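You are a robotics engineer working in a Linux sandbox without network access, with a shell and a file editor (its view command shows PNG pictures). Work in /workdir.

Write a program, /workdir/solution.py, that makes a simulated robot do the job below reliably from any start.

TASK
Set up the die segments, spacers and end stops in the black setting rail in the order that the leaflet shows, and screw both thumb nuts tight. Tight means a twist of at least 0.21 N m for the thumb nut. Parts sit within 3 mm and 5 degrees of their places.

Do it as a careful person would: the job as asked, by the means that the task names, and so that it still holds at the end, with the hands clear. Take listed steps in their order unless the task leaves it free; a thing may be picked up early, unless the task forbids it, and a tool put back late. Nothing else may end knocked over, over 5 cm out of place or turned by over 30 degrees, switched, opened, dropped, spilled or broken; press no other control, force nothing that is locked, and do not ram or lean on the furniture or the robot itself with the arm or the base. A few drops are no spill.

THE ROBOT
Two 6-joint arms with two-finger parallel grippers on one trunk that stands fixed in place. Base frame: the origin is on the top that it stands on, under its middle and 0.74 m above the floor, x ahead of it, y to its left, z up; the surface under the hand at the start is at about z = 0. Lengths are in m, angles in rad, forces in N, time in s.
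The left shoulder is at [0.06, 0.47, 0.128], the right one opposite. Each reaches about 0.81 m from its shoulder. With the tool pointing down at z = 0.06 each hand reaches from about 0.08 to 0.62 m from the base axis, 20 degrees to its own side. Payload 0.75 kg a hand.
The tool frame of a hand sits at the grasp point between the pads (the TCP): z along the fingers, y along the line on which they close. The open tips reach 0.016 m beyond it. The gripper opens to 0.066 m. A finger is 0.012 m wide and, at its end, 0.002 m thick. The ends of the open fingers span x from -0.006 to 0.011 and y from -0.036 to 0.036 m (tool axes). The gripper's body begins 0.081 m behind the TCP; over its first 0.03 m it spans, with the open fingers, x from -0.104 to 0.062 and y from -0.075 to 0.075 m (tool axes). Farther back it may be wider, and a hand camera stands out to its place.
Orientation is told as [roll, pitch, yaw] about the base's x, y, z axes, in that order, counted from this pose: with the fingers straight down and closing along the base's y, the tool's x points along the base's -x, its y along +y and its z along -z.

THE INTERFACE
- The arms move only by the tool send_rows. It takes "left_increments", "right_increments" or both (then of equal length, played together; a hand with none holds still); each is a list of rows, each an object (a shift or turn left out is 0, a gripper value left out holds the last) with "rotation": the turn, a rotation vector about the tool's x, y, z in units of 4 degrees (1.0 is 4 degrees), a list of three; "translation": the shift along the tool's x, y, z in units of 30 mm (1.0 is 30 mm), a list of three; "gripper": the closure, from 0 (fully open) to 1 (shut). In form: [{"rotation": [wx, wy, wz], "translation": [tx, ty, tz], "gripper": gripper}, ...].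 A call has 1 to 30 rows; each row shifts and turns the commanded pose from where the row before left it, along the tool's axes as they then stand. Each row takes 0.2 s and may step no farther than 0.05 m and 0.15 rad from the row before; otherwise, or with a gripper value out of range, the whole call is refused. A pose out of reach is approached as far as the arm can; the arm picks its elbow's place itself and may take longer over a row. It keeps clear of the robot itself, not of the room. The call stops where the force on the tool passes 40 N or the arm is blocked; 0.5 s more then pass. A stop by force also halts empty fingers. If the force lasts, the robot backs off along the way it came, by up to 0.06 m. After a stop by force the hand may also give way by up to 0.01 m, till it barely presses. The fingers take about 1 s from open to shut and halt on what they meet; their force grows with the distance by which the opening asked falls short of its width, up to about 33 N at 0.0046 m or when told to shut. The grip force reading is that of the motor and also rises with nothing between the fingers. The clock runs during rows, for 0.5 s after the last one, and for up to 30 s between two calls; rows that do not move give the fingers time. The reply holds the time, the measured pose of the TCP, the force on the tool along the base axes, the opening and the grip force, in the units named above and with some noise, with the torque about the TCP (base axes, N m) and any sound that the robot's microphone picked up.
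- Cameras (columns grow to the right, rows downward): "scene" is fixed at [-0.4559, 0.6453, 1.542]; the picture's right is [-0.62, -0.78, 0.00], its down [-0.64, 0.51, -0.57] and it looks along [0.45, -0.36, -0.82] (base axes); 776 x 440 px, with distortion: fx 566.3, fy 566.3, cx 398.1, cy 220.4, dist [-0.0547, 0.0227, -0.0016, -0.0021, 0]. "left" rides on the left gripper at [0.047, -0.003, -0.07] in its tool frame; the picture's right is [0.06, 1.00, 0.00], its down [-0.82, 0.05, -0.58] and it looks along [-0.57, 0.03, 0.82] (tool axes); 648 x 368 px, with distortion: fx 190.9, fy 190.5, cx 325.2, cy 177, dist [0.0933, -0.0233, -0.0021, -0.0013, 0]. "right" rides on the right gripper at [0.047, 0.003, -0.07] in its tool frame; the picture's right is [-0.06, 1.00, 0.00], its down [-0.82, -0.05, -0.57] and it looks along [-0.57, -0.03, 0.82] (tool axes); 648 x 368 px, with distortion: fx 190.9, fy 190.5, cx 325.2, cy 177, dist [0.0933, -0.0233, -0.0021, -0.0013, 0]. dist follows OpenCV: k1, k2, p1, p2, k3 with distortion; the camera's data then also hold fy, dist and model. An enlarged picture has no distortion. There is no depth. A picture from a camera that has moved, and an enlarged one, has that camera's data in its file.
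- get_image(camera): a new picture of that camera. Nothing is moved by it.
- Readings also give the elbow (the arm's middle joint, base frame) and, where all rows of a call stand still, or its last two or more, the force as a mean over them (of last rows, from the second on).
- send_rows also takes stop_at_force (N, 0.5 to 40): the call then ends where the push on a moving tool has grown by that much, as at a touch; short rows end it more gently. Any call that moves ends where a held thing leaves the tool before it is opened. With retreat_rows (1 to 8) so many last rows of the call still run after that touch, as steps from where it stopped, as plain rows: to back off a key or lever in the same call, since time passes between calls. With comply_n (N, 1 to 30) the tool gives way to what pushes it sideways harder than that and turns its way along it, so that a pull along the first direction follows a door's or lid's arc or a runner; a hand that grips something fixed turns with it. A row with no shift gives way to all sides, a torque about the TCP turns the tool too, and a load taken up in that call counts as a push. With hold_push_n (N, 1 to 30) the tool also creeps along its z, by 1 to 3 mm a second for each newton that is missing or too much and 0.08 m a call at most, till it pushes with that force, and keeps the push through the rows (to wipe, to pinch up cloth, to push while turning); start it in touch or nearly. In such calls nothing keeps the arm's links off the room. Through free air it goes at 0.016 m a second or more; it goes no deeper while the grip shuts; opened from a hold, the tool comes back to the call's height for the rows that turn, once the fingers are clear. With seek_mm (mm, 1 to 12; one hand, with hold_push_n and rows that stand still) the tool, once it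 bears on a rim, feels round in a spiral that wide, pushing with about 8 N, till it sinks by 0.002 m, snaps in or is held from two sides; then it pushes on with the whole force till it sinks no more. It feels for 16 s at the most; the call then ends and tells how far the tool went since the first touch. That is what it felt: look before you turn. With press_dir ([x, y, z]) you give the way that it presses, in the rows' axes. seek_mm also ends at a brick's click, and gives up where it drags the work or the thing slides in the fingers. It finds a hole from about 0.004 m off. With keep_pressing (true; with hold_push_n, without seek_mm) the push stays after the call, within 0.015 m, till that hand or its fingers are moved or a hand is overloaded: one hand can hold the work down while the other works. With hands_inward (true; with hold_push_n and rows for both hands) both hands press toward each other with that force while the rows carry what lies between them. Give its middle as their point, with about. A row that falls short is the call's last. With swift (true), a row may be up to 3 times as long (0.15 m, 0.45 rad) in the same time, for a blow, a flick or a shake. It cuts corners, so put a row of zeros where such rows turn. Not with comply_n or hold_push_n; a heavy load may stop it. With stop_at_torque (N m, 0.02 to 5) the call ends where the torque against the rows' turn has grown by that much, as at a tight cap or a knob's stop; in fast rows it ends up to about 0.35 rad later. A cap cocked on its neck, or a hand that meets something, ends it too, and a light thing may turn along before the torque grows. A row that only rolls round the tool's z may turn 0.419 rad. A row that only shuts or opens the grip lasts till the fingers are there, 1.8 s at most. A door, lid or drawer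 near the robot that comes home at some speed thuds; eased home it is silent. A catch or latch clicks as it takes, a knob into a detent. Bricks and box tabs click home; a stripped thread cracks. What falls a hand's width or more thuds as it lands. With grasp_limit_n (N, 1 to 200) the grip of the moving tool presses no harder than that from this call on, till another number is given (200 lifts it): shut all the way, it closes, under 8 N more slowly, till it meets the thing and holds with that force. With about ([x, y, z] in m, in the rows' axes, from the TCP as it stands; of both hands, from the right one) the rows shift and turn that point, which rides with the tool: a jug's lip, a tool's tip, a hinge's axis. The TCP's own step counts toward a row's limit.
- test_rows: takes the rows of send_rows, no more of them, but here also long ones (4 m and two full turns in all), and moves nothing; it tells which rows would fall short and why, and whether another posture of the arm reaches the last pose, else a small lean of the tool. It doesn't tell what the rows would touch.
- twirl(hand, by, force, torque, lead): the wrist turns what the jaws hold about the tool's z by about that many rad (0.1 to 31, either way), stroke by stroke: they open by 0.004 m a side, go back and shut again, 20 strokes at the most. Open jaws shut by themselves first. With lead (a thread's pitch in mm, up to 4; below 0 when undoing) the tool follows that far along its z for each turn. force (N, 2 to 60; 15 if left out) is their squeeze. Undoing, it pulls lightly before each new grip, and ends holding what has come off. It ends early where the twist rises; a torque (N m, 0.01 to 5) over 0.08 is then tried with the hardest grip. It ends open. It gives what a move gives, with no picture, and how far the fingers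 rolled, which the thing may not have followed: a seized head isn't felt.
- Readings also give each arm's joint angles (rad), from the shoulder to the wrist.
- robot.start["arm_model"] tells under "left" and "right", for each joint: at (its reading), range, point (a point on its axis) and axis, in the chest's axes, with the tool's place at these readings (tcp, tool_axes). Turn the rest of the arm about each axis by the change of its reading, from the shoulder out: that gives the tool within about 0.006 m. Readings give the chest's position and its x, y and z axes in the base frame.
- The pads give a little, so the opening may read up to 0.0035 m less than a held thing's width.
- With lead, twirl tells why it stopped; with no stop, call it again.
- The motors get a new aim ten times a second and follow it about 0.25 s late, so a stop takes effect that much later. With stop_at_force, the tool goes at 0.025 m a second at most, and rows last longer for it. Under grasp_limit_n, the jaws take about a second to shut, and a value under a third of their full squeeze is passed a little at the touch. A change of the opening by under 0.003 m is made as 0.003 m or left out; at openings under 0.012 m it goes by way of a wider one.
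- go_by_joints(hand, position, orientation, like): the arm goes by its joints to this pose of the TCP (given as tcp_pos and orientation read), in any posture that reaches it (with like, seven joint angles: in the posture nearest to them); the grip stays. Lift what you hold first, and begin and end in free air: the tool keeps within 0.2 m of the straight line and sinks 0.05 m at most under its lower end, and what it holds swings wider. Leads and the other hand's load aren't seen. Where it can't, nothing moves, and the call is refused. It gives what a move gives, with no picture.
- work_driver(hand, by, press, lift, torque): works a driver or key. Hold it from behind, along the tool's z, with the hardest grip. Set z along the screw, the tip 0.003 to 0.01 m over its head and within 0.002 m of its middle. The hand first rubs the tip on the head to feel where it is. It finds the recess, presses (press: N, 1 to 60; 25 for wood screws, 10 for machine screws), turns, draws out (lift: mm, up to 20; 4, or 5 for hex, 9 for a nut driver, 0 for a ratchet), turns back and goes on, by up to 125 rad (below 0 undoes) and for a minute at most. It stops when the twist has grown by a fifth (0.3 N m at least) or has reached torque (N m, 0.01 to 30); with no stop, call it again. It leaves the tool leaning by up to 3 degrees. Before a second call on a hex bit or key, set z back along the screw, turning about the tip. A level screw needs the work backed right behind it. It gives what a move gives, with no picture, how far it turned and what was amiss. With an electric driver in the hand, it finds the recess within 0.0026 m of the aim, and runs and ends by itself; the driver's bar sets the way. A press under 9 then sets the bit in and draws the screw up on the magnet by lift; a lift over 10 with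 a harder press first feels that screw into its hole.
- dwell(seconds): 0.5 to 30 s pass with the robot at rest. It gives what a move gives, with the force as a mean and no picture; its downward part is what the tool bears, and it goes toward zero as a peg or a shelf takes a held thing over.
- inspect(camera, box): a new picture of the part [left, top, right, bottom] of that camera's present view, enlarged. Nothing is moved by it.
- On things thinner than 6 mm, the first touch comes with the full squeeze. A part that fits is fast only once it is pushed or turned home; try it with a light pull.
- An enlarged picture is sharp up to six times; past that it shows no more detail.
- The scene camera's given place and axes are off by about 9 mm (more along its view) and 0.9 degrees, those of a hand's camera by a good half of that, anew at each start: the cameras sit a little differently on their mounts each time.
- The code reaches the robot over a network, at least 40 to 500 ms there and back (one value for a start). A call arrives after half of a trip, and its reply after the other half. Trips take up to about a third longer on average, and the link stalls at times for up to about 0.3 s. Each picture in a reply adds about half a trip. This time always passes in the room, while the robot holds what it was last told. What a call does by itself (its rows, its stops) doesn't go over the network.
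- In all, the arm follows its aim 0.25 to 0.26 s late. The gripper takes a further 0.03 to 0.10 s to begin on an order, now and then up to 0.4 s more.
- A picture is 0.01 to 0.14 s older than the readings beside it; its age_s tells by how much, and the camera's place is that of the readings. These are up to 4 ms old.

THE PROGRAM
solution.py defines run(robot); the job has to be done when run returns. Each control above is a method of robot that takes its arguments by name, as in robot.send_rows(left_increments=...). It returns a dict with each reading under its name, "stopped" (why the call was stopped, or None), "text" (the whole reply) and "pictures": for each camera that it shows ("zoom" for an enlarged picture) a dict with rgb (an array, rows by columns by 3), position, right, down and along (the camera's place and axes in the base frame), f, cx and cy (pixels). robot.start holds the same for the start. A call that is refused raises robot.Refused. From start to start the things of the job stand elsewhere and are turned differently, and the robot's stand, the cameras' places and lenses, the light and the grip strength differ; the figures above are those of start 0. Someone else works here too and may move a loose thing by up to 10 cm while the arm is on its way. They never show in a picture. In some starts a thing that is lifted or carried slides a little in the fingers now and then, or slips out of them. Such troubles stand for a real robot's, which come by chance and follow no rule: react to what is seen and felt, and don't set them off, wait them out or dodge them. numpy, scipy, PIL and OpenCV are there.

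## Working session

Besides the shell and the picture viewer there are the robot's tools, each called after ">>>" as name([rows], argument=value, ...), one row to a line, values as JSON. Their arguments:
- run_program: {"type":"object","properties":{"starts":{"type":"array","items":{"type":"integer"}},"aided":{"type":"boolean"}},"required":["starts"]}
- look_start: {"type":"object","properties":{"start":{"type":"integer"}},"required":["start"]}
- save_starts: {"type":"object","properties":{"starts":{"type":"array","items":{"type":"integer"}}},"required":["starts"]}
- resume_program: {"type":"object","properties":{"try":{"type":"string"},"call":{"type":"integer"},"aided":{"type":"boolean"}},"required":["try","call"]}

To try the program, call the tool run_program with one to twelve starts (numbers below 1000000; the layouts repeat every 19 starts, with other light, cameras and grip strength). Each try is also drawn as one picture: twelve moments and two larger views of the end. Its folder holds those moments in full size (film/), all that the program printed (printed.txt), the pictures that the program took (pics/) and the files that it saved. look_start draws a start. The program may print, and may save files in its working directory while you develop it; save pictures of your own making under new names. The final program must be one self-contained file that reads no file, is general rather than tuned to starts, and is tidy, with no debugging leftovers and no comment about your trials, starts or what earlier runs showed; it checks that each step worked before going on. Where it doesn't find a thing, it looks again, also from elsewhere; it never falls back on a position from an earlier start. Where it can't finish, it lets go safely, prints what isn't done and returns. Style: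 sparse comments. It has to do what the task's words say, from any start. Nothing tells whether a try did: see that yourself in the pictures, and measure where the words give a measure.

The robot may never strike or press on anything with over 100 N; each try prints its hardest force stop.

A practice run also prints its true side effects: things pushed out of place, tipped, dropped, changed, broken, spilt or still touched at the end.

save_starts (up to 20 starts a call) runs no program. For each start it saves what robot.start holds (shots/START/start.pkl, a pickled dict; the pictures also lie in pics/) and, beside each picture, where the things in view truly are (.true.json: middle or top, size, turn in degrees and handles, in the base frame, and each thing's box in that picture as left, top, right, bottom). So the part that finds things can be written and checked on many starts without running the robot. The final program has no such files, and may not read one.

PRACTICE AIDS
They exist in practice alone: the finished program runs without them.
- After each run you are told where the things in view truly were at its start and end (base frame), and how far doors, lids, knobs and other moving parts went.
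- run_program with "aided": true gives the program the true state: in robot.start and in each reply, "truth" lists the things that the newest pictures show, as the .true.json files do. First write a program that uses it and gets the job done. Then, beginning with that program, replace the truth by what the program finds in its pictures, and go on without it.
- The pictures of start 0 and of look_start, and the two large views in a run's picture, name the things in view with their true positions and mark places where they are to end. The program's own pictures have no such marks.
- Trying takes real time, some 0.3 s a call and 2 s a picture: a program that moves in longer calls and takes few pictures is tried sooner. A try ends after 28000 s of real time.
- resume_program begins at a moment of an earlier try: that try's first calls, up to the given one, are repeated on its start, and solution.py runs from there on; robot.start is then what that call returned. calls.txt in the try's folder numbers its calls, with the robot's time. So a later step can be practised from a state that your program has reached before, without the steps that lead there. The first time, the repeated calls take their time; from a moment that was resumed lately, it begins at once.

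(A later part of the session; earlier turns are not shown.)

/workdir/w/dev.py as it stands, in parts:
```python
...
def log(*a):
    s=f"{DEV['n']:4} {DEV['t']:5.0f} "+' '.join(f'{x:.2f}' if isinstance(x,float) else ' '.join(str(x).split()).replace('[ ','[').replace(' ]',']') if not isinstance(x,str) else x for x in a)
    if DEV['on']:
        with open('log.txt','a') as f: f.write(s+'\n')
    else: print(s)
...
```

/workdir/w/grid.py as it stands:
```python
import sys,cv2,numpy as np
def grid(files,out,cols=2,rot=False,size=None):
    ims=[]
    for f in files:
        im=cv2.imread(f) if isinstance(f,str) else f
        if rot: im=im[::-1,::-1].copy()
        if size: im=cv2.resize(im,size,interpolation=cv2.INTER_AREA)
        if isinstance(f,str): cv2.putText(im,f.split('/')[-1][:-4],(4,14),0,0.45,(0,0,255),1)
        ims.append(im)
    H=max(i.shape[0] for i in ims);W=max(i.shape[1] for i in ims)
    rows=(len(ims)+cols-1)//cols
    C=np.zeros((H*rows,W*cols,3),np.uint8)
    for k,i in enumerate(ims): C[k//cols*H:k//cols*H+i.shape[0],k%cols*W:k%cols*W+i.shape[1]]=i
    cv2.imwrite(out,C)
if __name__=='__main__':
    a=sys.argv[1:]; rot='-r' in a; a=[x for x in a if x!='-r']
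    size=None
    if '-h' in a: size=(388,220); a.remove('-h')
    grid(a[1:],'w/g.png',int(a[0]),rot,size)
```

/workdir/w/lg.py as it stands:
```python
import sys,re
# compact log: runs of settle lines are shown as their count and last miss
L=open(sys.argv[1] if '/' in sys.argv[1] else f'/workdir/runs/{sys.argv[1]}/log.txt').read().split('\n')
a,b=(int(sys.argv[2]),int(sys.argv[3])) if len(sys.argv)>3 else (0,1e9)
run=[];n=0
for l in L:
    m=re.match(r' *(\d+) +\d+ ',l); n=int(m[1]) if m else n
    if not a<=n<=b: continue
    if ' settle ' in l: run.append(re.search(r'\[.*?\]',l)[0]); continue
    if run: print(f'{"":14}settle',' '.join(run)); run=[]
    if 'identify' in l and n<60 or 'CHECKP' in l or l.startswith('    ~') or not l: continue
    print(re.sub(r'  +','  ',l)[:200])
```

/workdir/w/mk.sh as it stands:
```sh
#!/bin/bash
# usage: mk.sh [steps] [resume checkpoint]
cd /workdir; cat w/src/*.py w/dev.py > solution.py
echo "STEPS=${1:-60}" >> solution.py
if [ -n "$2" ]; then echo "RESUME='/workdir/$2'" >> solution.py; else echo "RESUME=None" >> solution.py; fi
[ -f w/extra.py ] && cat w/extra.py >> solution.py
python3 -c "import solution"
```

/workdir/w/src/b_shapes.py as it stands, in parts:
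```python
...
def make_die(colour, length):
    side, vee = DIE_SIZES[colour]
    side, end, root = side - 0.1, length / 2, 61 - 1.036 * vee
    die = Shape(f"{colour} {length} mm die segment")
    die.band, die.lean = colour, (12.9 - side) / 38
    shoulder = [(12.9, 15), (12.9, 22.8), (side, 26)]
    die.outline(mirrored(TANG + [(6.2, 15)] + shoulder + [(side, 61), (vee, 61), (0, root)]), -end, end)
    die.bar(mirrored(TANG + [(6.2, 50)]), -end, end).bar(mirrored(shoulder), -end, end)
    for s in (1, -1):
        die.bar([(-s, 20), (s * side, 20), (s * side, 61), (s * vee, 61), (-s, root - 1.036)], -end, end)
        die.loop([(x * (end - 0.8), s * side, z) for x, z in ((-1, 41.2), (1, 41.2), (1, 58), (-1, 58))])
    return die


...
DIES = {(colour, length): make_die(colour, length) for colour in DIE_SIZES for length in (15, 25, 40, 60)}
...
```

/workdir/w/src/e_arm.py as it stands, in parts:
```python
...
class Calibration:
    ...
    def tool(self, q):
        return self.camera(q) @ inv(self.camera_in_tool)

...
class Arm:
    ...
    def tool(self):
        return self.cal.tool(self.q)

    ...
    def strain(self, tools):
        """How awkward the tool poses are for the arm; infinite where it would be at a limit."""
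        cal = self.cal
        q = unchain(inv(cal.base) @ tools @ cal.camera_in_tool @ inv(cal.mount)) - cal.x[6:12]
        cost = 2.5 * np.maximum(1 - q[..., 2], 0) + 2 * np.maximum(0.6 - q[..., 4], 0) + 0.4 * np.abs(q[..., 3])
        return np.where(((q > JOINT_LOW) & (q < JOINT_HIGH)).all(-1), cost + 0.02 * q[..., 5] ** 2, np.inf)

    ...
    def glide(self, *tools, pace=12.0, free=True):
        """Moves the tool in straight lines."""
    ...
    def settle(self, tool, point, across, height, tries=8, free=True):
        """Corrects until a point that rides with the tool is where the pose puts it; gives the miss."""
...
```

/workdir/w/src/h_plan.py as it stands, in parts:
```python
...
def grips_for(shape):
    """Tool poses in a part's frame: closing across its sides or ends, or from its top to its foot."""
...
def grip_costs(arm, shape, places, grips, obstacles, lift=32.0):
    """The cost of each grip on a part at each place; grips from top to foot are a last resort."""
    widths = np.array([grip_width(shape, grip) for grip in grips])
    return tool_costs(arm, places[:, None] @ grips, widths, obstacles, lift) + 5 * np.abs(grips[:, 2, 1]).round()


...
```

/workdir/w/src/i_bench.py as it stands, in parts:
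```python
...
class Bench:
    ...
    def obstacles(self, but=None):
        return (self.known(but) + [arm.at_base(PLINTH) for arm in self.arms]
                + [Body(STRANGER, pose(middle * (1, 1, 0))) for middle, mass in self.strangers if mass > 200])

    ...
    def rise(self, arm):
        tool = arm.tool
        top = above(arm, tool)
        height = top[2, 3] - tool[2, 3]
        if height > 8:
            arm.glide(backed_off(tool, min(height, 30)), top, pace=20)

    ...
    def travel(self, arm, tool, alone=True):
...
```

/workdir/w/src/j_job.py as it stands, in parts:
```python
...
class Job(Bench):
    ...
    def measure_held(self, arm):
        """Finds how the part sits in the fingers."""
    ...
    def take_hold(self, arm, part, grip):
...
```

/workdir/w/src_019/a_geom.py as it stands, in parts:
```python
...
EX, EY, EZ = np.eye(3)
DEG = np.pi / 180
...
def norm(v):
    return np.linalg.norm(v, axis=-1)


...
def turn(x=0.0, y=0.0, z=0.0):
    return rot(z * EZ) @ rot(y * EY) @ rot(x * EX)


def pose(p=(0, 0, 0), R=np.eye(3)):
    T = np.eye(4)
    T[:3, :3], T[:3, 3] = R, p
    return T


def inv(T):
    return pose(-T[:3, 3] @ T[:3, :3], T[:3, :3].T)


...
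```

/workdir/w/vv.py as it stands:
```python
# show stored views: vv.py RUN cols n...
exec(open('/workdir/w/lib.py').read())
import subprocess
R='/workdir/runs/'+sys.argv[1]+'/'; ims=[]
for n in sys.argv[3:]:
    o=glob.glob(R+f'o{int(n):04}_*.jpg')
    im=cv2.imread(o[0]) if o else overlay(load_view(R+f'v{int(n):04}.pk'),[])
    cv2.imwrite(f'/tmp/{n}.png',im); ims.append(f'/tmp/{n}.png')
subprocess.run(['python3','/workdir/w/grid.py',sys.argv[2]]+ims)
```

>>> run_program(starts=[16,35,54,73,92,111], aided=true)

```text
start 16: the program ran to its end; ended at 1214 s after 821 calls; force stops 2, the hardest at 42 N; side effects: none; picture: runs/021_start16/film.png
truly, at the start (base frame, m): end stop middle [0.218, 0.412, 0.047], turned -90.0 degrees; long yellow die segment middle [0.381, 0.385, 0.031], turned 124.0 degrees; short yellow die segment middle [0.217, 0.349, 0.044], turned -90.0 degrees; middle yellow die segment middle [0.33, 0.151, 0.031], turned -87.0 degrees; spacer block middle [0.263, 0.488, 0.022], turned 12.0 degrees; middle blue die segment middle [0.372, -0.199, 0.031], turned 25.0 degrees; long blue die segment middle [0.368, 0.07, 0.031], turned -18.0 degrees; short blue die segment middle [0.302, 0.371, 0.044], turned -90.0 degrees; spacer block middle [0.096, -0.359, 0.022], turned -97.0 degrees; short green die segment middle [0.218, -0.408, 0.044], turned -90.0 degrees; middle green die segment middle [0.145, -0.468, 0.054], turned 100.0 degrees; long green die segment middle [0.384, -0.136, 0.031], turned 2.0 degrees; end stop middle [0.218, -0.472, 0.047], turned -90.0 degrees; thumb nut middle [0.142, 0.001, 0.009], turned -5.0 degrees; thumb nut middle [0.201, -0.563, 0.009], turned 150.0 degrees; longest green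 die segment middle [0.303, -0.46, 0.044], turned -90.0 degrees
truly, at the end (base frame, m): end stop middle [0.218, 0.412, 0.047], turned -90.0 degrees; long yellow die segment middle [0.381, 0.385, 0.031], turned 124.0 degrees; short yellow die segment middle [0.217, 0.349, 0.044], turned -90.0 degrees; middle yellow die segment middle [0.33, 0.151, 0.031], turned -87.0 degrees; spacer block middle [0.263, 0.488, 0.022], turned 12.0 degrees; middle blue die segment middle [0.372, -0.199, 0.031], turned 25.0 degrees; long blue die segment middle [0.368, 0.07, 0.031], turned -18.0 degrees; short blue die segment middle [0.302, 0.371, 0.044], turned -90.0 degrees; spacer block middle [0.26, -0.08, 0.035], turned -90.0 degrees; short green die segment middle [0.218, -0.408, 0.044], turned -90.0 degrees; middle green die segment middle [0.177, -0.496, 0.028], turned 77.0 degrees; long green die segment middle [0.144, -0.092, 0.02], turned -180.0 degrees; end stop middle [0.218, -0.467, 0.047], turned -91.0 degrees; thumb nut middle [0.142, 0.001, 0.009], turned -5.0 degrees; thumb nut middle [0.201, -0.563, 0.009], turned 150.0 degrees; longest green die segment middle [0.303, -0.46, 0.044], turned -90.0 degrees

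start 35: the program ran to its end; ended at 860 s after 464 calls; force stops 0; side effects: none; picture: runs/021_start35/film.png
truly, at the start (base frame, m): end stop middle [0.218, 0.412, 0.047], turned -90.0 degrees; long yellow die segment middle [0.381, 0.385, 0.031], turned 124.0 degrees; short yellow die segment middle [0.217, 0.349, 0.044], turned -90.0 degrees; middle yellow die segment middle [0.33, 0.151, 0.031], turned -87.0 degrees; spacer block middle [0.263, 0.488, 0.022], turned 12.0 degrees; middle blue die segment middle [0.372, -0.199, 0.031], turned 25.0 degrees; long blue die segment middle [0.368, 0.07, 0.031], turned -18.0 degrees; short blue die segment middle [0.302, 0.371, 0.044], turned -90.0 degrees; short green die segment middle [0.218, -0.408, 0.044], turned -90.0 degrees; middle green die segment middle [0.145, -0.468, 0.054], turned 100.0 degrees; long green die segment middle [0.384, -0.136, 0.031], turned 2.0 degrees; end stop middle [0.218, -0.472, 0.047], turned -90.0 degrees; thumb nut middle [0.142, 0.001, 0.009], turned -5.0 degrees; thumb nut middle [0.201, -0.563, 0.009], turned 150.0 degrees; longest green die segment middle [0.303, -0.46, 0.044], turned -90.0 degrees; longest blue die segment middle [0.303, -0.337, 0.044], turned -90.0 degrees
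truly, at the end (base frame, m): end stop middle [0.218, 0.412, 0.047], turned -90.0 degrees; long yellow die segment middle [0.381, 0.385, 0.031], turned 124.0 degrees; short yellow die segment middle [0.217, 0.349, 0.044], turned -90.0 degrees; middle yellow die segment middle [0.33, 0.151, 0.031], turned -87.0 degrees; spacer block middle [0.263, 0.488, 0.022], turned 12.0 degrees; middle blue die segment middle [0.368, -0.202, 0.031], turned 25.0 degrees; long blue die segment middle [0.368, 0.07, 0.031], turned -18.0 degrees; short blue die segment middle [0.302, 0.371, 0.044], turned -90.0 degrees; spacer block middle [0.26, -0.08, 0.035], turned -90.0 degrees; short green die segment middle [0.218, -0.408, 0.044], turned -90.0 degrees; middle green die segment middle [0.26, -0.118, 0.044], turned 90.0 degrees; long green die segment middle [0.384, -0.136, 0.031], turned 2.0 degrees; end stop middle [0.218, -0.472, 0.047], turned -90.0 degrees; thumb nut middle [0.22, -0.596, 0.009], turned 172.0 degrees; longest green die segment middle [0.303, -0.46, 0.044], turned -90.0 degrees; longest blue die segment middle [0.303, -0.337, 0.044], turned -90.0 degrees

start 54: the program ran to its end; ended at 1046 s after 630 calls; force stops 0; side effects: none; picture: runs/021_start54/film.png
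truly, at the start (base frame, m): end stop middle [0.218, 0.412, 0.047], turned -90.0 degrees; long yellow die segment middle [0.381, 0.385, 0.031], turned 124.0 degrees; short yellow die segment middle [0.217, 0.349, 0.044], turned -90.0 degrees; middle yellow die segment middle [0.33, 0.151, 0.031], turned -87.0 degrees; spacer block middle [0.263, 0.488, 0.022], turned 12.0 degrees; middle blue die segment middle [0.372, -0.199, 0.031], turned 25.0 degrees; long blue die segment middle [0.368, 0.07, 0.031], turned -18.0 degrees; short blue die segment middle [0.302, 0.371, 0.044], turned -90.0 degrees; spacer block middle [0.096, -0.359, 0.022], turned -97.0 degrees; short green die segment middle [0.218, -0.408, 0.044], turned -90.0 degrees; middle green die segment middle [0.145, -0.468, 0.054], turned 100.0 degrees; long green die segment middle [0.384, -0.136, 0.031], turned 2.0 degrees; end stop middle [0.218, -0.472, 0.047], turned -90.0 degrees; thumb nut middle [0.142, 0.001, 0.009], turned -5.0 degrees; longest green die segment middle [0.303, -0.46, 0.044], turned -90.0 degrees; longest blue die segment middle [0.303, -0.337, 0.044], turned -90.0 degrees
truly, at the end (base frame, m): end stop middle [0.218, 0.412, 0.047], turned -90.0 degrees; long yellow die segment middle [0.381, 0.385, 0.031], turned 124.0 degrees; short yellow die segment middle [0.217, 0.349, 0.044], turned -90.0 degrees; middle yellow die segment middle [0.33, 0.151, 0.031], turned -87.0 degrees; spacer block middle [0.263, 0.488, 0.022], turned 12.0 degrees; middle blue die segment middle [0.398, -0.202, 0.013], turned -44.0 degrees; long blue die segment middle [0.364, 0.062, 0.031], turned -19.0 degrees; short blue die segment middle [0.302, 0.371, 0.044], turned -90.0 degrees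; spacer block middle [0.26, -0.079, 0.035], turned -90.0 degrees; short green die segment middle [0.218, -0.408, 0.044], turned -90.0 degrees; middle green die segment middle [0.159, -0.463, 0.013], turned -146.0 degrees; long green die segment middle [0.383, -0.085, 0.013], turned 1.0 degrees; end stop middle [0.218, -0.472, 0.047], turned -90.0 degrees; thumb nut middle [0.142, 0.001, 0.009], turned -5.0 degrees; thumb nut middle [0.203, -0.566, 0.009], turned 152.0 degrees; longest green die segment middle [0.303, -0.46, 0.044], turned -90.0 degrees

start 73: the program ran to its end; ended at 1355 s after 706 calls; force stops 0; side effects: none; picture: runs/021_start73/film.png
truly, at the start (base frame, m): end stop middle [0.218, 0.412, 0.047], turned -90.0 degrees; long yellow die segment middle [0.381, 0.385, 0.031], turned 124.0 degrees; short yellow die segment middle [0.217, 0.349, 0.044], turned -90.0 degrees; middle yellow die segment middle [0.33, 0.151, 0.031], turned -87.0 degrees; spacer block middle [0.263, 0.488, 0.022], turned 12.0 degrees; middle blue die segment middle [0.372, -0.199, 0.031], turned 25.0 degrees; long blue die segment middle [0.368, 0.07, 0.031], turned -18.0 degrees; short blue die segment middle [0.302, 0.371, 0.044], turned -90.0 degrees; spacer block middle [0.096, -0.359, 0.022], turned -97.0 degrees; short green die segment middle [0.218, -0.408, 0.044], turned -90.0 degrees; middle green die segment middle [0.145, -0.468, 0.054], turned 100.0 degrees; long green die segment middle [0.384, -0.136, 0.031], turned 2.0 degrees; end stop middle [0.218, -0.472, 0.047], turned -90.0 degrees; thumb nut middle [0.142, 0.001, 0.009], turned -5.0 degrees; thumb nut middle [0.201, -0.563, 0.009], turned 150.0 degrees; longest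 green die segment middle [0.303, -0.46, 0.044], turned -90.0 degrees
truly, at the end (base frame, m): end stop middle [0.218, 0.412, 0.047], turned -90.0 degrees; long yellow die segment middle [0.381, 0.385, 0.031], turned 124.0 degrees; short yellow die segment middle [0.217, 0.349, 0.044], turned -90.0 degrees; middle yellow die segment middle [0.33, 0.151, 0.031], turned -87.0 degrees; middle blue die segment middle [0.397, -0.191, 0.013], turned -53.0 degrees; long blue die segment middle [0.368, 0.07, 0.031], turned -18.0 degrees; short blue die segment middle [0.302, 0.371, 0.044], turned -90.0 degrees; spacer block middle [0.26, -0.079, 0.035], turned -90.0 degrees; short green die segment middle [0.218, -0.408, 0.044], turned -90.0 degrees; middle green die segment middle [0.155, -0.474, 0.013], turned 83.0 degrees; long green die segment middle [0.383, -0.132, 0.031], turned 3.0 degrees; end stop middle [0.252, -0.473, 0.037], turned -90.0 degrees; thumb nut middle [0.142, 0.001, 0.009], turned -5.0 degrees; thumb nut middle [0.201, -0.563, 0.009], turned 150.0 degrees; longest green die segment middle [0.303, -0.46, 0.044], turned -90.0 degrees; longest blue die segment middle [0.303, -0.337, 0.044], turned -90.0 degrees

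start 92: the program ran to its end; ended at 927 s after 482 calls; force stops 0; side effects: none; picture: runs/021_start92/film.png
truly, at the start (base frame, m): end stop middle [0.218, 0.412, 0.047], turned -90.0 degrees; long yellow die segment middle [0.381, 0.385, 0.031], turned 124.0 degrees; short yellow die segment middle [0.217, 0.349, 0.044], turned -90.0 degrees; middle yellow die segment middle [0.33, 0.151, 0.031], turned -87.0 degrees; spacer block middle [0.263, 0.488, 0.022], turned 12.0 degrees; middle blue die segment middle [0.372, -0.199, 0.031], turned 25.0 degrees; long blue die segment middle [0.368, 0.07, 0.031], turned -18.0 degrees; short blue die segment middle [0.302, 0.371, 0.044], turned -90.0 degrees; short green die segment middle [0.218, -0.408, 0.044], turned -90.0 degrees; middle green die segment middle [0.145, -0.468, 0.054], turned 100.0 degrees; long green die segment middle [0.384, -0.136, 0.031], turned 2.0 degrees; end stop middle [0.218, -0.472, 0.047], turned -90.0 degrees; thumb nut middle [0.142, 0.001, 0.009], turned -5.0 degrees; thumb nut middle [0.201, -0.563, 0.009], turned 150.0 degrees; longest green die segment middle [0.303, -0.46, 0.044], turned -90.0 degrees; longest blue die segment middle [0.303, -0.337, 0.044], turned -90.0 degrees
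truly, at the end (base frame, m): end stop middle [0.218, 0.412, 0.047], turned -90.0 degrees; long yellow die segment middle [0.381, 0.385, 0.031], turned 124.0 degrees; short yellow die segment middle [0.217, 0.349, 0.044], turned -90.0 degrees; middle yellow die segment middle [0.33, 0.151, 0.031], turned -87.0 degrees; spacer block middle [0.263, 0.488, 0.022], turned 12.0 degrees; middle blue die segment middle [0.362, -0.204, 0.031], turned 24.0 degrees; long blue die segment middle [0.368, 0.07, 0.031], turned -18.0 degrees; short blue die segment middle [0.302, 0.371, 0.044], turned -90.0 degrees; spacer block middle [0.26, -0.08, 0.035], turned -90.0 degrees; short green die segment middle [0.218, -0.408, 0.044], turned -90.0 degrees; middle green die segment middle [0.179, -0.064, 0.013], turned 10.0 degrees; long green die segment middle [0.384, -0.136, 0.031], turned 2.0 degrees; end stop middle [0.218, -0.472, 0.047], turned -90.0 degrees; thumb nut middle [0.142, 0.001, 0.009], turned -5.0 degrees; thumb nut middle [0.2, -0.572, 0.009], turned 145.0 degrees; longest green die segment middle [0.303, -0.46, 0.044], turned -90.0 degrees

start 111: the program ran to its end; ended at 1157 s after 749 calls; force stops 0; side effects: none; picture: runs/021_start111/film.png
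truly, at the start (base frame, m): end stop middle [0.218, 0.412, 0.047], turned -90.0 degrees; long yellow die segment middle [0.381, 0.385, 0.031], turned 124.0 degrees; short yellow die segment middle [0.217, 0.349, 0.044], turned -90.0 degrees; middle yellow die segment middle [0.33, 0.151, 0.031], turned -87.0 degrees; spacer block middle [0.263, 0.488, 0.022], turned 12.0 degrees; middle blue die segment middle [0.372, -0.199, 0.031], turned 25.0 degrees; long blue die segment middle [0.368, 0.07, 0.031], turned -18.0 degrees; short blue die segment middle [0.302, 0.371, 0.044], turned -90.0 degrees; spacer block middle [0.096, -0.359, 0.022], turned -97.0 degrees; short green die segment middle [0.218, -0.408, 0.044], turned -90.0 degrees; middle green die segment middle [0.145, -0.468, 0.054], turned 100.0 degrees; long green die segment middle [0.384, -0.136, 0.031], turned 2.0 degrees; end stop middle [0.218, -0.472, 0.047], turned -90.0 degrees; thumb nut middle [0.142, 0.001, 0.009], turned -5.0 degrees; thumb nut middle [0.201, -0.563, 0.009], turned 150.0 degrees; longest green die segment middle [0.303, -0.46, 0.044], turned -90.0 degrees
truly, at the end (base frame, m): end stop middle [0.218, 0.412, 0.047], turned -90.0 degrees; long yellow die segment middle [0.381, 0.385, 0.031], turned 124.0 degrees; short yellow die segment middle [0.217, 0.349, 0.044], turned -90.0 degrees; middle yellow die segment middle [0.313, 0.117, 0.031], turned -90.0 degrees; spacer block middle [0.263, 0.488, 0.022], turned 12.0 degrees; middle blue die segment middle [0.359, -0.194, 0.012], turned -55.0 degrees; long blue die segment middle [0.367, 0.07, 0.012], turned 4.0 degrees; short blue die segment middle [0.302, 0.371, 0.044], turned -90.0 degrees; spacer block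 middle [0.26, -0.08, 0.035], turned -90.0 degrees; short green die segment middle [0.218, -0.408, 0.044], turned -90.0 degrees; middle green die segment middle [0.152, -0.473, 0.013], turned 135.0 degrees; long green die segment middle [0.387, -0.119, 0.013], turned 10.0 degrees; end stop middle [0.218, -0.472, 0.047], turned -90.0 degrees; thumb nut middle [0.142, 0.001, 0.009], turned -5.0 degrees; thumb nut middle [0.201, -0.563, 0.009], turned 150.0 degrees; longest green die segment middle [0.303, -0.46, 0.044], turned -90.0 degrees
```

```bash
cd /workdir && for s in 16 35 54 73 92 111; do echo == $s; python3 w/lg.py 021_start$s | grep -E 'FILL|TROUBLE|PUSH|PLACED|END|Error|SOUND|set down' | sed 's/ mm die segment//' | cut -c1-150; done
```

```text
== 16
  53  85 FILL spacer [49.6 0. 13.] from [329.6 -164.3 21.9] up [-0. -0. 1.]
  74  125  PUSH right False [313.4 -193.9 48.2] [0.3 -0.2 -0.9] [-10.6 43.7 0.]
  89  151 FILL spacer [49.6 0. 13.] from [331.7 -152.5 21.6] up [-0. 0. 1.]
 112  180  set down [-0.1 1.7 -1.1 0.2 0.1 -0.1]
 115  183 FILL spacer [49.6 0. 13.] from [145.5 -115.8 21.3] up [-0. -0. 1.]
 143  214  PLACED spacer [0. 0.1 -0.5]
 143  214 FILL green 25 [87.4 0. 13.] from [437.6 -113.3 53.7] up [0. -0. 1.]
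 162  235  PUSH right True [470.5 -113.9 127.3] [0. 0. -1.] [-32.6 31.1 0.]
 174  261  set down [-0.4 -0.9 0.5 0.1 0.3 -0.2]
 188  284 FILL green 25 [87.4 0. 13.] from [439.8 -108.2 54.] up [0. 0. 1.]
 222  312  PUSH right True [401.5 -108.9 126.1] [0. 0. -1.] [32.6 31.1 0.]
 226  325 TROUBLE the right arm: stopped in row 18 (right hand): the force on the tool passed its limit at 42 N (the readings are from after the stop)
 241  353 FILL green 25 [87.4 0. 13.] from [439.8 -108.2 54.] up [0. 0. 1.]
 252  360  PUSH right False [460. -75.3 90.1] [0.3 -0. -0.9] [-43.2 -12.7 0.]
 269  395 FILL green 25 [87.4 0. 13.] from [441.4 -105.3 54.5] up [0. 0. 1.]
 299  419  PUSH right True [404.2 -106. 127.4] [0. 0. -1.] [32.6 31.1 0.]
 312  444  set down [0.1 -1. -0. -0.1 -0. -0.2]
 326  467 FILL green 25 [87.4 0. 13.] from [442.7 -103.7 52.6] up [0. 0. 1.]
 358  493  PUSH right True [402.8 -106.1 125.6] [0. 0. -1.] [32.6 31.1 0.]
 369  518  set down [0.3 -0.4 0.4 0. -0.1 -0.1]
 482  883 FILL green 25 [87.4 0. 13.] from [467.7 -82.7 28.4] up [0.5 0.6 0.7]
 494  927 TROUBLE the right arm: out of reach
 505  945 FILL green 25 [87.4 0. 13.] from [467.1 -82.6 28.3] up [0.5 0.6 0.7]
 565  951  PUSH right False [497.1 -43. 65.] [0. 0. -1.] [-31.8 -31.8 0.]
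 591  1013 FILL green 25 [87.4 0. 13.] from [465.7 -82.9 28.3] up [0.3 0.6 0.7]
 680  1064  PUSH right True [425.9 -80.4 105.2] [-0. -0.3 -0.9] [43.5 11.6 0.]
 694  1093  set down [-2.3 -1.2 0.5 -0. 0.2 0.6]
 717  1137 FILL green 25 [87.4 0. 13.] from [465.4 -82.8 28.1] up [0.3 0.6 0.7]
 807  1182  PUSH right True [426.5 -80.5 105.3] [-0. -0.3 -0.9] [43.5 11.6 0.]
 815  1196 TROUBLE the right arm: stopped in row 5 (right hand): the force on the tool passed its limit at 40 N (the readings are from after the stop)
 815  1196 TROUBLE steps
 821  1214 END ['green 25']
== 35
  53  92 FILL spacer [49.6 0. 13.] from [329.8 -164.4 21.8] up [-0. 0. 1.]
  70  130  PUSH right False [313.6 -193.8 48.1] [0.3 -0.2 -0.9] [-10.6 43.7 0.]
  85  158 FILL spacer [49.6 0. 13.] from [332.5 -150.5 21.5] up [0. 0. 1.]
 115  199  PLACED spacer [0.3 0.3 0.]
 115  199 FILL green 25 [87.4 0. 13.] from [437.9 -112.9 53.9] up [0. 0. 1.]
 137  222  PUSH right True [468.9 -111.4 127.2] [0. 0. -1.] [-32.6 31.1 0.]
 148  248  set down [0.1 0.3 0. 0.6 0. 0.3]
 162  273 FILL green 25 [87.4 0. 13.] from [440.1 -108.4 54.5] up [0. 0. 1.]
 192  299  PUSH right True [412.5 -108.1 128.5] [0. 0. -1.] [32.6 31.1 0.]
 203  324  set down [0.4 0.1 0.6 0.3 0.2 -0.1]
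 217  349 FILL green 25 [87.4 0. 13.] from [441.2 -106.6 54.2] up [0. 0. 1.]
 244  372  PUSH right True [413.2 -105.8 126.7] [0. 0. -1.] [32.6 31.1 0.]
 255  396  set down [-0.5 0.3 0. 0.1 0.2 -0.1]
 269  421 FILL green 25 [87.4 0. 13.] from [442.3 -104.9 54.2] up [0. -0. 1.]
 301  448  PUSH right True [414.8 -103.8 127.3] [0. 0. -1.] [32.6 31.1 0.]
 312  473  set down [-0.1 -0.1 0.4 0.3 0. 0.]
 417  778 FILL green 25 [87.4 0. 13.] from [521. -81.1 12.5] up [0.7 0.7 -0.]
 435  816  set down [-0.8 0.6 0.1 0.2 0.1 -0.1]
 438  819 FILL green 25 [87.4 0. 13.] from [143. -116.2 30.4] up [-0. 0. 1.]
 462  853  PLACED green 25 [0.9 0.5 -0.6]
 464  859 END []
== 54
  53  87 FILL spacer [49.6 0. 13.] from [329.6 -164.6 21.6] up [-0. 0. 1.]
  80  145  set down [0.1 0.2 -1.2 0. 0.1 -0.2]
  83  147 FILL spacer [49.6 0. 13.] from [252.1 -141.9 21.3] up [0. 0. 1.]
 109  179  PLACED spacer [-1.1 0.5 -0.6]
 109  179 FILL green 25 [87.4 0. 13.] from [437.8 -113. 53.4] up [-0. -0. 1.]
 128  200  PUSH right True [469. -114. 126.2] [0. 0. -1.] [-32.6 31.1 0.]
 137  223  set down [-0.7 -0.7 -0.6 -0. -0.2 -0.1]
 140  226 TROUBLE the blue 25 is not where it was
 193  324 FILL green 25 [87.4 0. 13.] from [440.3 -107.8 53.7] up [0. 0. 1.]
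 224  353  PUSH right True [401.4 -112.9 126.6] [0. 0. -1.] [32.6 31.1 0.]
 234  377  set down [-1.2 0.3 1.6 -0.2 0.1 -0.1]
 237  380 TROUBLE the green 40 is not where it was
 258  419 FILL green 25 [87.4 0. 13.] from [441.3 -104.6 54.2] up [0. 0. 1.]
 287  448  PUSH right True [416. -118.2 128.] [-0.3 -0.2 -0.9] [31.8 31.8 0.]
 299  478  set down [1.1 -0.7 -0.3 -0.4 0.1 -0.5]
 313  500 FILL green 25 [87.4 0. 13.] from [442.3 -102.6 51.8] up [0.1 0. 1.]
 346  534  PUSH right True [400.2 -98.2 122.8] [0. 0. -1.] [32.6 31.1 0.]
 358  565  set down [-0.2 0.5 0.3 0.1 0.2 -0.]
 372  587 FILL green 25 [87.4 0. 13.] from [494.9 -85. 12.9] up [-1. -0.2 -0.]
 379  599  PUSH right False [494.8 -53.6 30.9] [-0.3 -0.2 -0.9] [31.1 -32.6 0.]
 395  627 FILL green 25 [87.4 0. 13.] from [502.4 -104. 12.9] up [-0.9 0.3 -0.]
 403  637  PUSH right False [549.6 -108.4 30.9] [-0.2 -0.3 -0.9] [-32.6 31.1 0.]
 419  673 FILL green 25 [87.4 0. 13.] from [476. -96.5 13.3] up [-1. -0.1 -0.]
 457  704  PUSH right True [544.8 -93.2 61.8] [-0.2 -0.3 -0.9] [-43.5 11.6 0.]
 477  746  set down [3. -4.3 1.2 0.1 0.3 0.2]
 491  768 FILL green 25 [87.4 0. 13.] from [449. -94.9 13.1] up [-1. -0.3 -0.]
 512  792  PUSH right True [515. -62.8 69.7] [-0.3 0. -0.9] [-43.5 -11.6 0.]
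 525  828  set down [-0.9 1.7 2.6 0.4 0.2 0.1]
 538  848 FILL green 25 [87.4 0. 13.] from [439.1 -99.1 12.8] up [-0.9 -0.4 -0.]
 554  873  PUSH right True [507.1 -65.2 70.7] [-0.3 0. -0.9] [-43.5 -11.6 0.]
 566  908  set down [1. 1.2 -0. 0. -0.3 -0.1]
 589  957 FILL green 25 [87.4 0. 13.] from [435.1 -100.5 12.9] up [-0.9 -0.5 -0.]
 603  982  PUSH right True [504. -65. 71.7] [-0.3 0. -0.9] [-43.5 -11.6 0.]
 616  1016  set down [0.7 0.7 0.1 0. -0.2 -0.2]
 629  1036 TROUBLE steps
 630  1046 END ['green 25']
== 73
 104  214 FILL spacer [49.6 0. 13.] from [329.8 -164.6 21.6] up [-0. 0. 1.]
 121  232  PUSH right False [313.6 -194. 47.9] [0.3 -0.2 -0.9] [-10.6 43.7 0.]
 135  257 FILL spacer [49.6 0. 13.] from [332.1 -151.3 21.5] up [0. 0. 1.]
 159  285  set down [-0.9 1.5 -1.3 0.2 0.3 -0.3]
 162  287 FILL spacer [49.6 0. 13.] from [143.3 -116. 21.1] up [-0. -0. 1.]
 188  317  PLACED spacer [-0.5 0.6 -0.6]
 188  317 FILL green 25 [87.4 0. 13.] from [437.9 -113. 54.] up [0. 0. 1.]
 209  338  PUSH right True [468.3 -112.9 126.3] [0. 0. -1.] [-32.6 31.1 0.]
 218  361  set down [-1.6 2.2 1.3 0.6 0. 0.2]
 221  364 TROUBLE the blue 25 is not where it was
 274  460 FILL green 25 [87.4 0. 13.] from [442.3 -104.2 52.8] up [0. 0. 1.]
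 307  488  PUSH right True [404.4 -105.8 126.1] [0. 0. -1.] [32.6 31.1 0.]
 318  513  set down [-0.3 0.3 0.4 0.2 0.2 -0.4]
 442  928 FILL green 25 [87.4 0. 13.] from [444.1 -104.9 12.9] up [1. -0.1 0.]
 464  984  set down [-1.3 1.1 0.4 0.1 0.2 0.1]
 478  1006 FILL green 25 [87.4 0. 13.] from [444.1 -104.9 12.9] up [1. -0.1 0.]
 503  1041  set down [-0.2 -0.2 0.3 -0.1 -0.1 0.]
 517  1064 FILL green 25 [87.4 0. 13.] from [444.1 -104.9 12.9] up [1. -0.1 0.]
 542  1100  set down [0. -0.1 0.8 0. 0. 0.1]
 556  1123 FILL green 25 [87.4 0. 13.] from [444.1 -104.9 12.9] up [1. -0.1 0.]
 576  1154  set down [-0.3 0.7 0.3 0.2 0.2 0.4]
 590  1177 FILL green 25 [87.4 0. 13.] from [444.1 -104.9 12.9] up [1. -0.1 0.]
 612  1210  set down [0.1 0.4 0.3 0.1 0.1 0.]
 626  1232 FILL green 25 [87.4 0. 13.] from [444.1 -104.9 12.9] up [1. -0.1 0.]
 653  1269  set down [0.3 0.5 0.7 -0. -0. 0.]
 667  1291 FILL green 25 [87.4 0. 13.] from [444.1 -104.9 12.9] up [1. -0.1 0.]
 691  1325  set down [-0.1 -0.3 0.4 0.1 0.1 0.1]
 705  1348 TROUBLE steps
 706  1355 END ['green 25']
== 92
  73  173 FILL spacer [49.6 0. 13.] from [329.7 -164.5 22.2] up [-0. 0. 1.]
  90  190  PUSH right False [313.5 -193.9 48.5] [0.3 -0.2 -0.9] [-10.6 43.7 0.]
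 105  218 FILL spacer [49.6 0. 13.] from [334. -145.1 21.8] up [-0. 0. 1.]
 115  227  PUSH right False [317.7 -174.9 48.] [0.3 -0.2 -0.9] [-10.6 43.7 0.]
 130  255 FILL spacer [49.6 0. 13.] from [335.7 -132.3 21.9] up [-0. 0. 1.]
 153  265  PUSH right False [319.1 -163.6 48.1] [0.3 -0.2 -0.9] [-10.6 43.7 0.]
 169  298 FILL spacer [49.6 0. 13.] from [338.5 -120.8 21.7] up [-0. 0. 1.]
 188  314  PUSH right False [354.4 -95.3 47.3] [0. 0. -1.] [-43.2 -12.7 0.]
 204  343 FILL spacer [49.6 0. 13.] from [322.6 -133.1 22.] up [-0. 0. 1.]
 239  388  PLACED spacer [0.2 0.3 -0.5]
 239  388 FILL green 25 [87.4 0. 13.] from [437.9 -113. 54.1] up [0. 0. 1.]
 258  409  PUSH right True [468.5 -113.1 127.7] [0. 0. -1.] [-32.6 31.1 0.]
 270  435  set down [-0.6 1.4 1.9 0.6 0.2 0.3]
 273  437 TROUBLE the blue 25 is not where it was
 357  679 FILL green 25 [87.4 0. 13.] from [505.6 -67.1 13.5] up [0.3 1. -0.]
 367  695  PUSH right False [537.3 -97.4 31.5] [-0.2 -0.3 -0.9] [-31.8 31.8 0.]
 384  727 FILL green 25 [87.4 0. 13.] from [487.6 -49. 13.6] up [0.3 1. -0.]
 390  737  PUSH right False [482.3 -1.2 31.2] [0. 0. -1.] [31.1 -32.6 0.]
 409  779 FILL green 25 [87.4 0. 13.] from [496.5 -74.9 13.] up [0.8 0.6 -0.]
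 435  830 TROUBLE the right arm: stopped in row 6 (right hand): the held thing left the tool; the commanded pose is now the measured one
 447  849 FILL green 25 [87.4 0. 13.] from [28.3 -134.8 12.8] up [-0.7 -0.7 -0.]
 466  888  set down [-0.1 1.1 -0.6 0.1 0.1 0.1]
 469  891 FILL green 25 [87.4 0. 13.] from [34.5 -81.1 12.4] up [-1. -0.2 -0.]
 472  906 TROUBLE the right arm: out of reach
 481  919 TROUBLE steps
 482  927 END ['green 25']
== 111
  53  87 FILL spacer [49.6 0. 13.] from [329.9 -164.5 21.5] up [-0. -0. 1.]
  73  126  PUSH right False [313.7 -193.9 47.7] [0.3 -0.2 -0.9] [-10.6 43.7 0.]
  88  151 FILL spacer [49.6 0. 13.] from [332.3 -151.1 21.4] up [-0. 0. 1.]
 117  187  PLACED spacer [0.6 -0. -0.1]
 117  187 FILL green 25 [87.4 0. 13.] from [438. -113. 53.6] up [0. -0. 1.]
 137  208  PUSH right True [469.7 -113. 125.9] [0. 0. -1.] [-32.6 31.1 0.]
 146  231  set down [-2. 3.5 1.6 0.7 0.2 0.1]
 149  234 TROUBLE the blue 25 is not where it was
 202  331 FILL green 25 [87.4 0. 13.] from [441.1 -107.6 53.6] up [0. 0. 1.]
 234  360  PUSH right True [402.3 -111.3 126.9] [0. 0. -1.] [32.6 31.1 0.]
 248  388  set down [-0.4 0.5 0.4 0.1 0.1 -0.1]
 251  391 TROUBLE the green 40 is not where it was
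 303  485 FILL green 25 [87.4 0. 13.] from [442.9 -103.9 52.2] up [0. 0. 1.]
 333  517  PUSH right True [402.9 -114.8 122.6] [0. 0. -1.] [32.6 31.1 0.]
 345  547  set down [0.9 0.7 1.4 0.2 -0.1 -0.1]
 348  550 TROUBLE the blue 40 is not where it was
 402  649 FILL green 25 [87.4 0. 13.] from [476.3 -90.9 12.8] up [1. 0.3 0.]
 470  684  PUSH right True [546.6 -94. 63.1] [-0.2 -0.3 -0.9] [-32.6 31.1 0.]
 482  720  set down [-1.2 2.8 2.4 0.4 0.6 -0.1]
 496  742 FILL green 25 [87.4 0. 13.] from [463.9 -88. 13.2] up [0.8 0.7 0.]
 538  769  PUSH right True [495.5 -27.1 62.7] [-0.3 0. -0.9] [10.6 -43.7 0.]
 551  806  set down [1.4 1.8 -1.3 0.5 -0.3 0.]
 565  828 FILL green 25 [87.4 0. 13.] from [461.2 -96.2 12.6] up [0.9 0.5 0.]
 600  856  PUSH right True [514. -40.9 53.5] [-0.3 -0.3 -0.9] [-31.8 -31.8 0.]
 621  909  set down [42.4 -19. -2.4 -0.2 -0.3 0.1]
 624  912 TROUBLE the yellow 25 is not where it was
 677  1027 FILL green 25 [87.4 0. 13.] from [443. -108. 12.5] up [0.8 0.5 0.]
 696  1065  set down [-1.2 1.3 3.2 0. 0.5 -0.]
 710  1087 FILL green 25 [87.4 0. 13.] from [443. -108. 12.5] up [0.8 0.5 0.]
 734  1128  set down [0.2 -0.1 0. -0.1 -0.1 0.2]
 748  1150 TROUBLE steps
 749  1157 END ['green 25']
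```

```bash
cd /workdir && export OMP_NUM_THREADS=1 OPENBLAS_NUM_THREADS=1; python3 w/lg.py 021_start54 128 141 | cut -c1-200; sed -n '134,140p' runs/021_start54/calls.log | cut -c1-220; python3 w/lg.py 021_start111 240 252 | cut -c1-200; sed -n '245,251p' runs/021_start111/calls.log | cut -c1-220; sed -n '469,473p' runs/021_start92/calls.log; python3 w/lg.py 021_start92 469 472; python3 w/lg.py 021_start73 318 442 | grep -v vanished | cut -c1-170 | head -20; python3 w/vv.py 021_start54 2 135 140
```

```text
 128  200  PUSH right True [469. -114. 126.2] [0. 0. -1.] [-32.6 31.1 0.]
              settle [4.1 -2. -2.8] [1. -0.9 -0.1]
 135  219  held blue 25 m n 315 sup 0.38 moved [4.9 0.5 -1.7] [-0.9 18. -0.6] at [170.9 104.5 141.]
              settle [-6. 16.4 -107.4] [-1.8 -1.2 -0.1]
 137  223  set down [-0.7 -0.7 -0.6 -0. -0.2 -0.1]
 140  226  refit blue 25 m n 263 sup 0.07 moved [0.1 -0. 0.1] [0.2 0. -2.4] at [168.5 111.1 31.2]
 140  226 TROUBLE the blue 25 mm die segment is not where it was
134 218.9 right send_rows [169.56, 108.54, 162.83] q [0.7287, 0.2227, 1.5002, -0.0444, 1.452, 0.2592] c [0.7318, 0.223, 1.4973, -0.0373, 1.4438, 0.2611] w 19.6 32.6 F [-7.7, -6.9, -5.7]
135 218.9 right inspect [169.56, 108.54, 162.83] q [0.7287, 0.2227, 1.5002, -0.0444, 1.452, 0.2592] c [0.7318, 0.223, 1.4973, -0.0373, 1.4438, 0.2611] w 19.6 None F [-7.7, -6.9, -5.7]
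136 221.9 right send_rows [171.85, 109.83, 57.29] q [0.7853, 0.1699, 1.9896, -0.25, 0.7151, 0.4659] c [0.7901, 0.1709, 2.0, -0.2421, 0.7034, 0.4662] w 19.6 32.9 F [1.3, 0.5, 1.8]
137 223.1 right send_rows [169.7, 108.22, 52.53] q [0.7887, 0.1786, 1.9958, -0.2445, 0.6982, 0.4741] c [0.7887, 0.1801, 2.0097, -0.2292, 0.6819, 0.4686] w 19.6 32.9 F [2.2, 0.9, 2.8]
138 224.3 right send_rows [169.81, 108.12, 52.13] q [0.7887, 0.1789, 1.9969, -0.245, 0.6968, 0.4746] c [0.7887, 0.1801, 2.0097, -0.2292, 0.6819, 0.4686] w 44.4 0.0 F [0.7, 0.6, 2.6]
139 225.8 right send_rows [169.54, 107.56, 84.03] q [0.7905, 0.1211, 1.9536, -0.2258, 0.7943, 0.4493] c [0.7942, 0.0931, 1.9459, -0.2104, 0.7925, 0.4461] w 44.4 0.0 F [-0.5, -1.0, -5.5]
140 225.8 right inspect [169.54, 107.56, 84.03] q [0.7905, 0.1211, 1.9536, -0.2258, 0.7943, 0.4493] c [0.7942, 0.0931, 1.9459, -0.2104, 0.7925, 0.4461] w 44.4 None F [-0.5, -1.0, -5.5]
 241  380  held green 40  n 418 sup 0.28 moved [6.7 0.3 -1.7] [-0.8 8.8 1.1] at [114.6 128.5 133.3]
              settle [-14.6 -3.5 -99.4] [-6.4 -5.6 2.2] [-2.7 -2. 3.6] [-0.9 -0.3 3.5] [-1. -0.1 3.2] [-1.8 1.1 2.3] [-0.7 -0. 1.9]
 248  388  set down [-0.4 0.5 0.4 0.1 0.1 -0.1]
 251  391  refit green 40  n 314 sup 0.11 moved [1.6 -1.2 -0.1] [0.5 -0.1 2.6] at [107.6 123.4 30.3]
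 251  391 TROUBLE the green 40 mm die segment is not where it was
245 385.3 right send_rows [103.42, 124.06, 54.04] q [0.777, 0.4311, 1.563, 0.0832, 1.0632, -0.9472] c [0.7792, 0.3839, 1.5546, 0.1009, 1.0676, -0.9539] w 40.3 20.2 F [2.9, 3.3, -8.0]
246 386.2 right send_rows [103.98, 123.12, 54.94] q [0.7769, 0.4304, 1.5605, 0.0841, 1.0728, -0.9455] c [0.7788, 0.3816, 1.5513, 0.101, 1.0687, -0.9534] w 40.3 19.8 F [-0.9, -0.6, -8.8]
247 387.0 right send_rows [103.1, 124.05, 55.34] q [0.7772, 0.4304, 1.5593, 0.0836, 1.0683, -0.9469] c [0.779, 0.3798, 1.5637, 0.0995, 1.0605, -0.9538] w 40.3 20.0 F [7.6, 6.5, -5.8]
248 388.2 right send_rows [102.26, 124.28, 53.65] q [0.7782, 0.4305, 1.5659, 0.0843, 1.0536, -0.9445] c [0.7774, 0.4192, 1.5735, 0.1017, 1.0442, -0.9563] w 40.3 19.8 F [1.1, 2.0, -0.5]
249 389.5 right send_rows [101.6, 125.12, 53.16] q [0.7777, 0.4304, 1.5685, 0.0857, 1.0443, -0.9457] c [0.7774, 0.4192, 1.5735, 0.1017, 1.0442, -0.9563] w 64.2 0.0 F [3.3, 4.3, 1.3]
250 390.9 right send_rows [101.65, 126.04, 89.97] q [0.7775, 0.3781, 1.5218, 0.0756, 1.1286, -0.937] c [0.7773, 0.3411, 1.5128, 0.092, 1.1323, -0.9414] w 64.2 0.0 F [0.0, -0.6, -5.1]
251 390.9 right inspect [101.65, 126.04, 89.97] q [0.7775, 0.3781, 1.5218, 0.0756, 1.1286, -0.937] c [0.7773, 0.3411, 1.5128, 0.092, 1.1323, -0.9414] w 64.2 None F [0.0, -0.6, -5.1]
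469 891.4 left inspect [34.23, -79.45, 56.42] q [-1.3517, 0.765, 0.969, 0.0229, 1.3994, 0.0534] c [-1.3484, 0.7418, 0.9445, 0.0099, 1.4146, 0.0555] w 38.6 None F [-0.8, 1.9, -4.0]
470 895.5 left send_rows [34.43, -78.97, 131.42] q [-1.3515, 0.7454, 0.7541, 0.0225, 1.6319, 0.0549] c [-1.3456, 0.7622, 0.7424, 0.0081, 1.6367, 0.0607] w 38.6 0.0 F [-4.4, 15.9, -4.7]
471 901.1 left send_rows [-620.28, -41.69, 226.09] q [0.6811, -0.518, 2.065, -0.0448, 1.6115, 0.8601] c [0.6515, -0.5288, 2.0514, -0.0155, 1.6212, 0.827] w 65.8 0.0 F [5.7, 3.6, 1.9]
472 905.5 right send_rows [24.34, -74.69, 130.73] q [1.3792, 0.7639, 0.8546, -0.3076, 2.1862, 2.6193] c [1.4172, 0.8077, 0.7987, -0.3166, 2.2245, 2.6861] w 66.0 0.1 F [-3.1, -17.2, -2.3]
473 908.9 right send_rows [11.93, -124.89, 177.71] q [1.3914, 0.2293, 1.4328, -0.038, 1.4499, 1.8559] c [1.383, 0.2002, 1.4334, -0.0286, 1.4507, 1.8346] w 66.0 0.0 F [1.6, 11.4, 2.7]
 469  891  refit green 25  n 272 sup 0.76 moved [-1.4 -0.1 -0.3] [-0.1 -0.1 0.2] at [34.5 -81.1 12.4]
 469  891 FILL green 25 mm die segment [87.4 0. 13.] from [34.5 -81.1 12.4] up [-1. -0.2 -0.]
 469  891  picking right cost 6.88 grip z [-0. -0.8 -0.6] y [-1. 0. 0.]
 472  906  STOP send_rows None time: 905.5 | left_tcp_pos: [0.22, 0.5885, 0.2255] | left_orientation: [-0.044, -0.023, -0.18] | left_wrist_force: [3.2, 2.2, 0.5] | left_moment: [0.17, -0.14, 0.05] | l
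 472  906 TROUBLE the right arm: out of reach
 318  513  set down [-0.3 0.3 0.4 0.2 0.2 -0.4]
 321  516  refit green 40  n 249 sup 0.91 moved [-0.2 0.2 -0.2] [0.1 -0. -0.4] at [105.6 124.4 29.8]
 332  536  identify green 40  [437.1 -101.5 51.2] up [0. 0.1 1.] sup 0.38 paint 0.39 merit 4819 rival 0.55 upright
 332  536  identify green 40  [437.1 -101.5 51.2] up [0. 0.1 1.] sup 0.38 paint 0.39 merit 4819 rival 0.55 upright
 332  536  identify green 40  [438.8 -101.1 50.7] up [0. 0.1 1.] sup 0.36 paint 0.38 merit 4133 rival -0.17 upright
 332  536  identify green 25  [411.3 -136.3 31.2] up [0.9 0.3 -0.] sup 0.16 paint 0.39 merit -1406 rival 1.56 upright
 332  536  stock 17 missing ['green 25 mm die segment'] strangers [(array([431.2, -103.2, 45.5]), 374.0), (array([462. , -91.9, 42.7]), 57.5), (array([407.2, -124.1, 23.8
 342  565  identify end stop [441.4 2.6 26.2] up [-0. -0. 1.] sup 0.18 paint 0.73 merit 1416 rival -5.07 upright
 342  565  identify green 15  [427.3 -122.4 27.9] up [0. 0. 1.] sup 0.11 paint 0.36 merit -2530 rival 1.05 upright
 342  565  identify end stop [441.4 2.6 26.2] up [-0. -0. 1.] sup 0.18 paint 0.73 merit 1416 rival -5.07 upright
 342  565  identify green 15  [427.3 -122.4 27.9] up [0. 0. 1.] sup 0.11 paint 0.36 merit -2530 rival 1.05 upright
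 342  565  identify end stop [444.5 -7.5 24.4] up [0. 0. 1.] sup 0.11 paint 0.53 merit -8614 rival 1.03 upright
 342  565  identify green 15  [392.5 7.9 53.9] up [0. -0. -1.] sup 0.20 paint 0.19 merit -1071 rival 1.35 upright
 342  565  identify end stop [430.4 -31.2 42.7] up [-0. 0. 1.] sup 0.16 paint 0.11 merit -6134 rival 1.09 upright
 342  565  identify green 15  [444. -104.7 17.3] up [1. -0.1 -0.] sup 0.28 paint 0.23 merit 283 rival -1.13 upright
 342  565  identify spacer [356. 13.4 39.6] up [-0. -0. 1.] sup 0.12 paint -0.03 merit -1475 rival 1.04 upright
 342  565  stock 17 missing ['green 25 mm die segment'] strangers [(array([431.3, 2.9, 45.5]), 706.0), (array([421.7, -114.1, 34.1]), 207.5), (array([458.1, -2.8, 28.]), 
 342  565  identify green 25  [435.6 -125.9 28.6] up [-0.9 -0.4 0.1] sup 0.10 paint 0.37 merit -3533 rival 1.02 leaning
 342  565  identify green 25  [451.3 -119. 19.3] up [-0.7 -0.7 0.1] sup 0.11 paint 0.31 merit -3629 rival 1.22 leaning
 352  611  identify end stop [443.2 -6.1 32.8] up [-0.1 1. -0.] sup 0.24 paint 1.06 merit -7672 rival 1.00 upright
```

View /workdir/w/g.png

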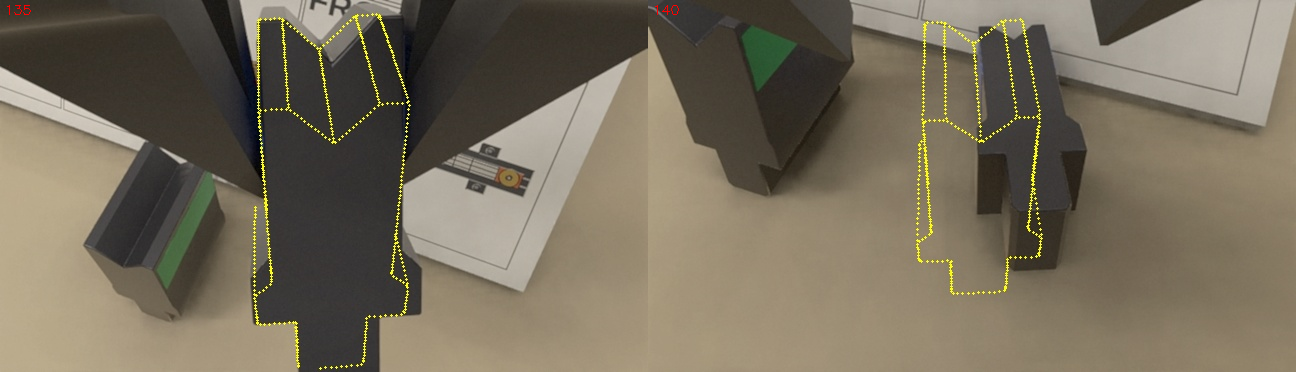

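```bash
cd /workdir && cat > w/extra.py <<'EOF'
def _work(self):
    arm=self.arms[1]
    die=[p for p in self.parts if p.shape is DIES['blue',25]][0]
    g=grips_for(die.shape); c=grip_costs(arm,die.shape,die.T[None],g,self.obstacles(die))[0]+20*g[:,2,2]+5*abs(g[:,0,1])
    self.take_hold(arm,die,g[c.argmin()]); self.rise(arm); self.measure_held(arm)
    B=arm.base*(1,1,0)
    def P(h,r,z):
        c=[pose(B,turn(z=h*DEG))@pose((0,r,z),turn(z=f))@inv(arm.held.T) for f in (0,np.pi)]
        return min(c,key=lambda T:arm.strain(T))
    def where():
        p=(arm.tool@arm.held.T)[:3,3]-B; return np.array([norm(p[:2]),p[2]])
    def probe(a,b):
        arm.glide(a); arm.settle(a,16*EZ,1.5,2,3); f0=arm.force.copy(); n=int(norm((b-a)[:3,3])/3)
        for i in range(1,n+1):
            arm.glide(pose((b-a)[:3,3]*i/n)@a,free=False)
            if norm(arm.force-f0)>20: break
        log('PROBE',h,where(),i,n,arm.force-f0); arm.glide(a)
    for h in (-45,40):
        self.travel(arm,P(h,130,115))
        for r in (70,82,92,104):
            try: arm.glide(P(h,r,100)); probe(P(h,r,100),P(h,r,58))
            except Failed as e: log('PROBE fail',h,r,where(),str(e)[:60])
        for z in (70,58):
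            try: arm.glide(P(h,125,100)); probe(P(h,125,z),P(h,70,z))
            except Failed as e: log('PROBE fail',h,z,where(),str(e)[:60])
        arm.glide(P(h,130,100)); self.measure_held(arm)
Job.work=_work; Job.wind_up=lambda s:0
EOF
w/mk.sh 14 runs/021_start16/c0053.pk
```

```text
(no output)
```

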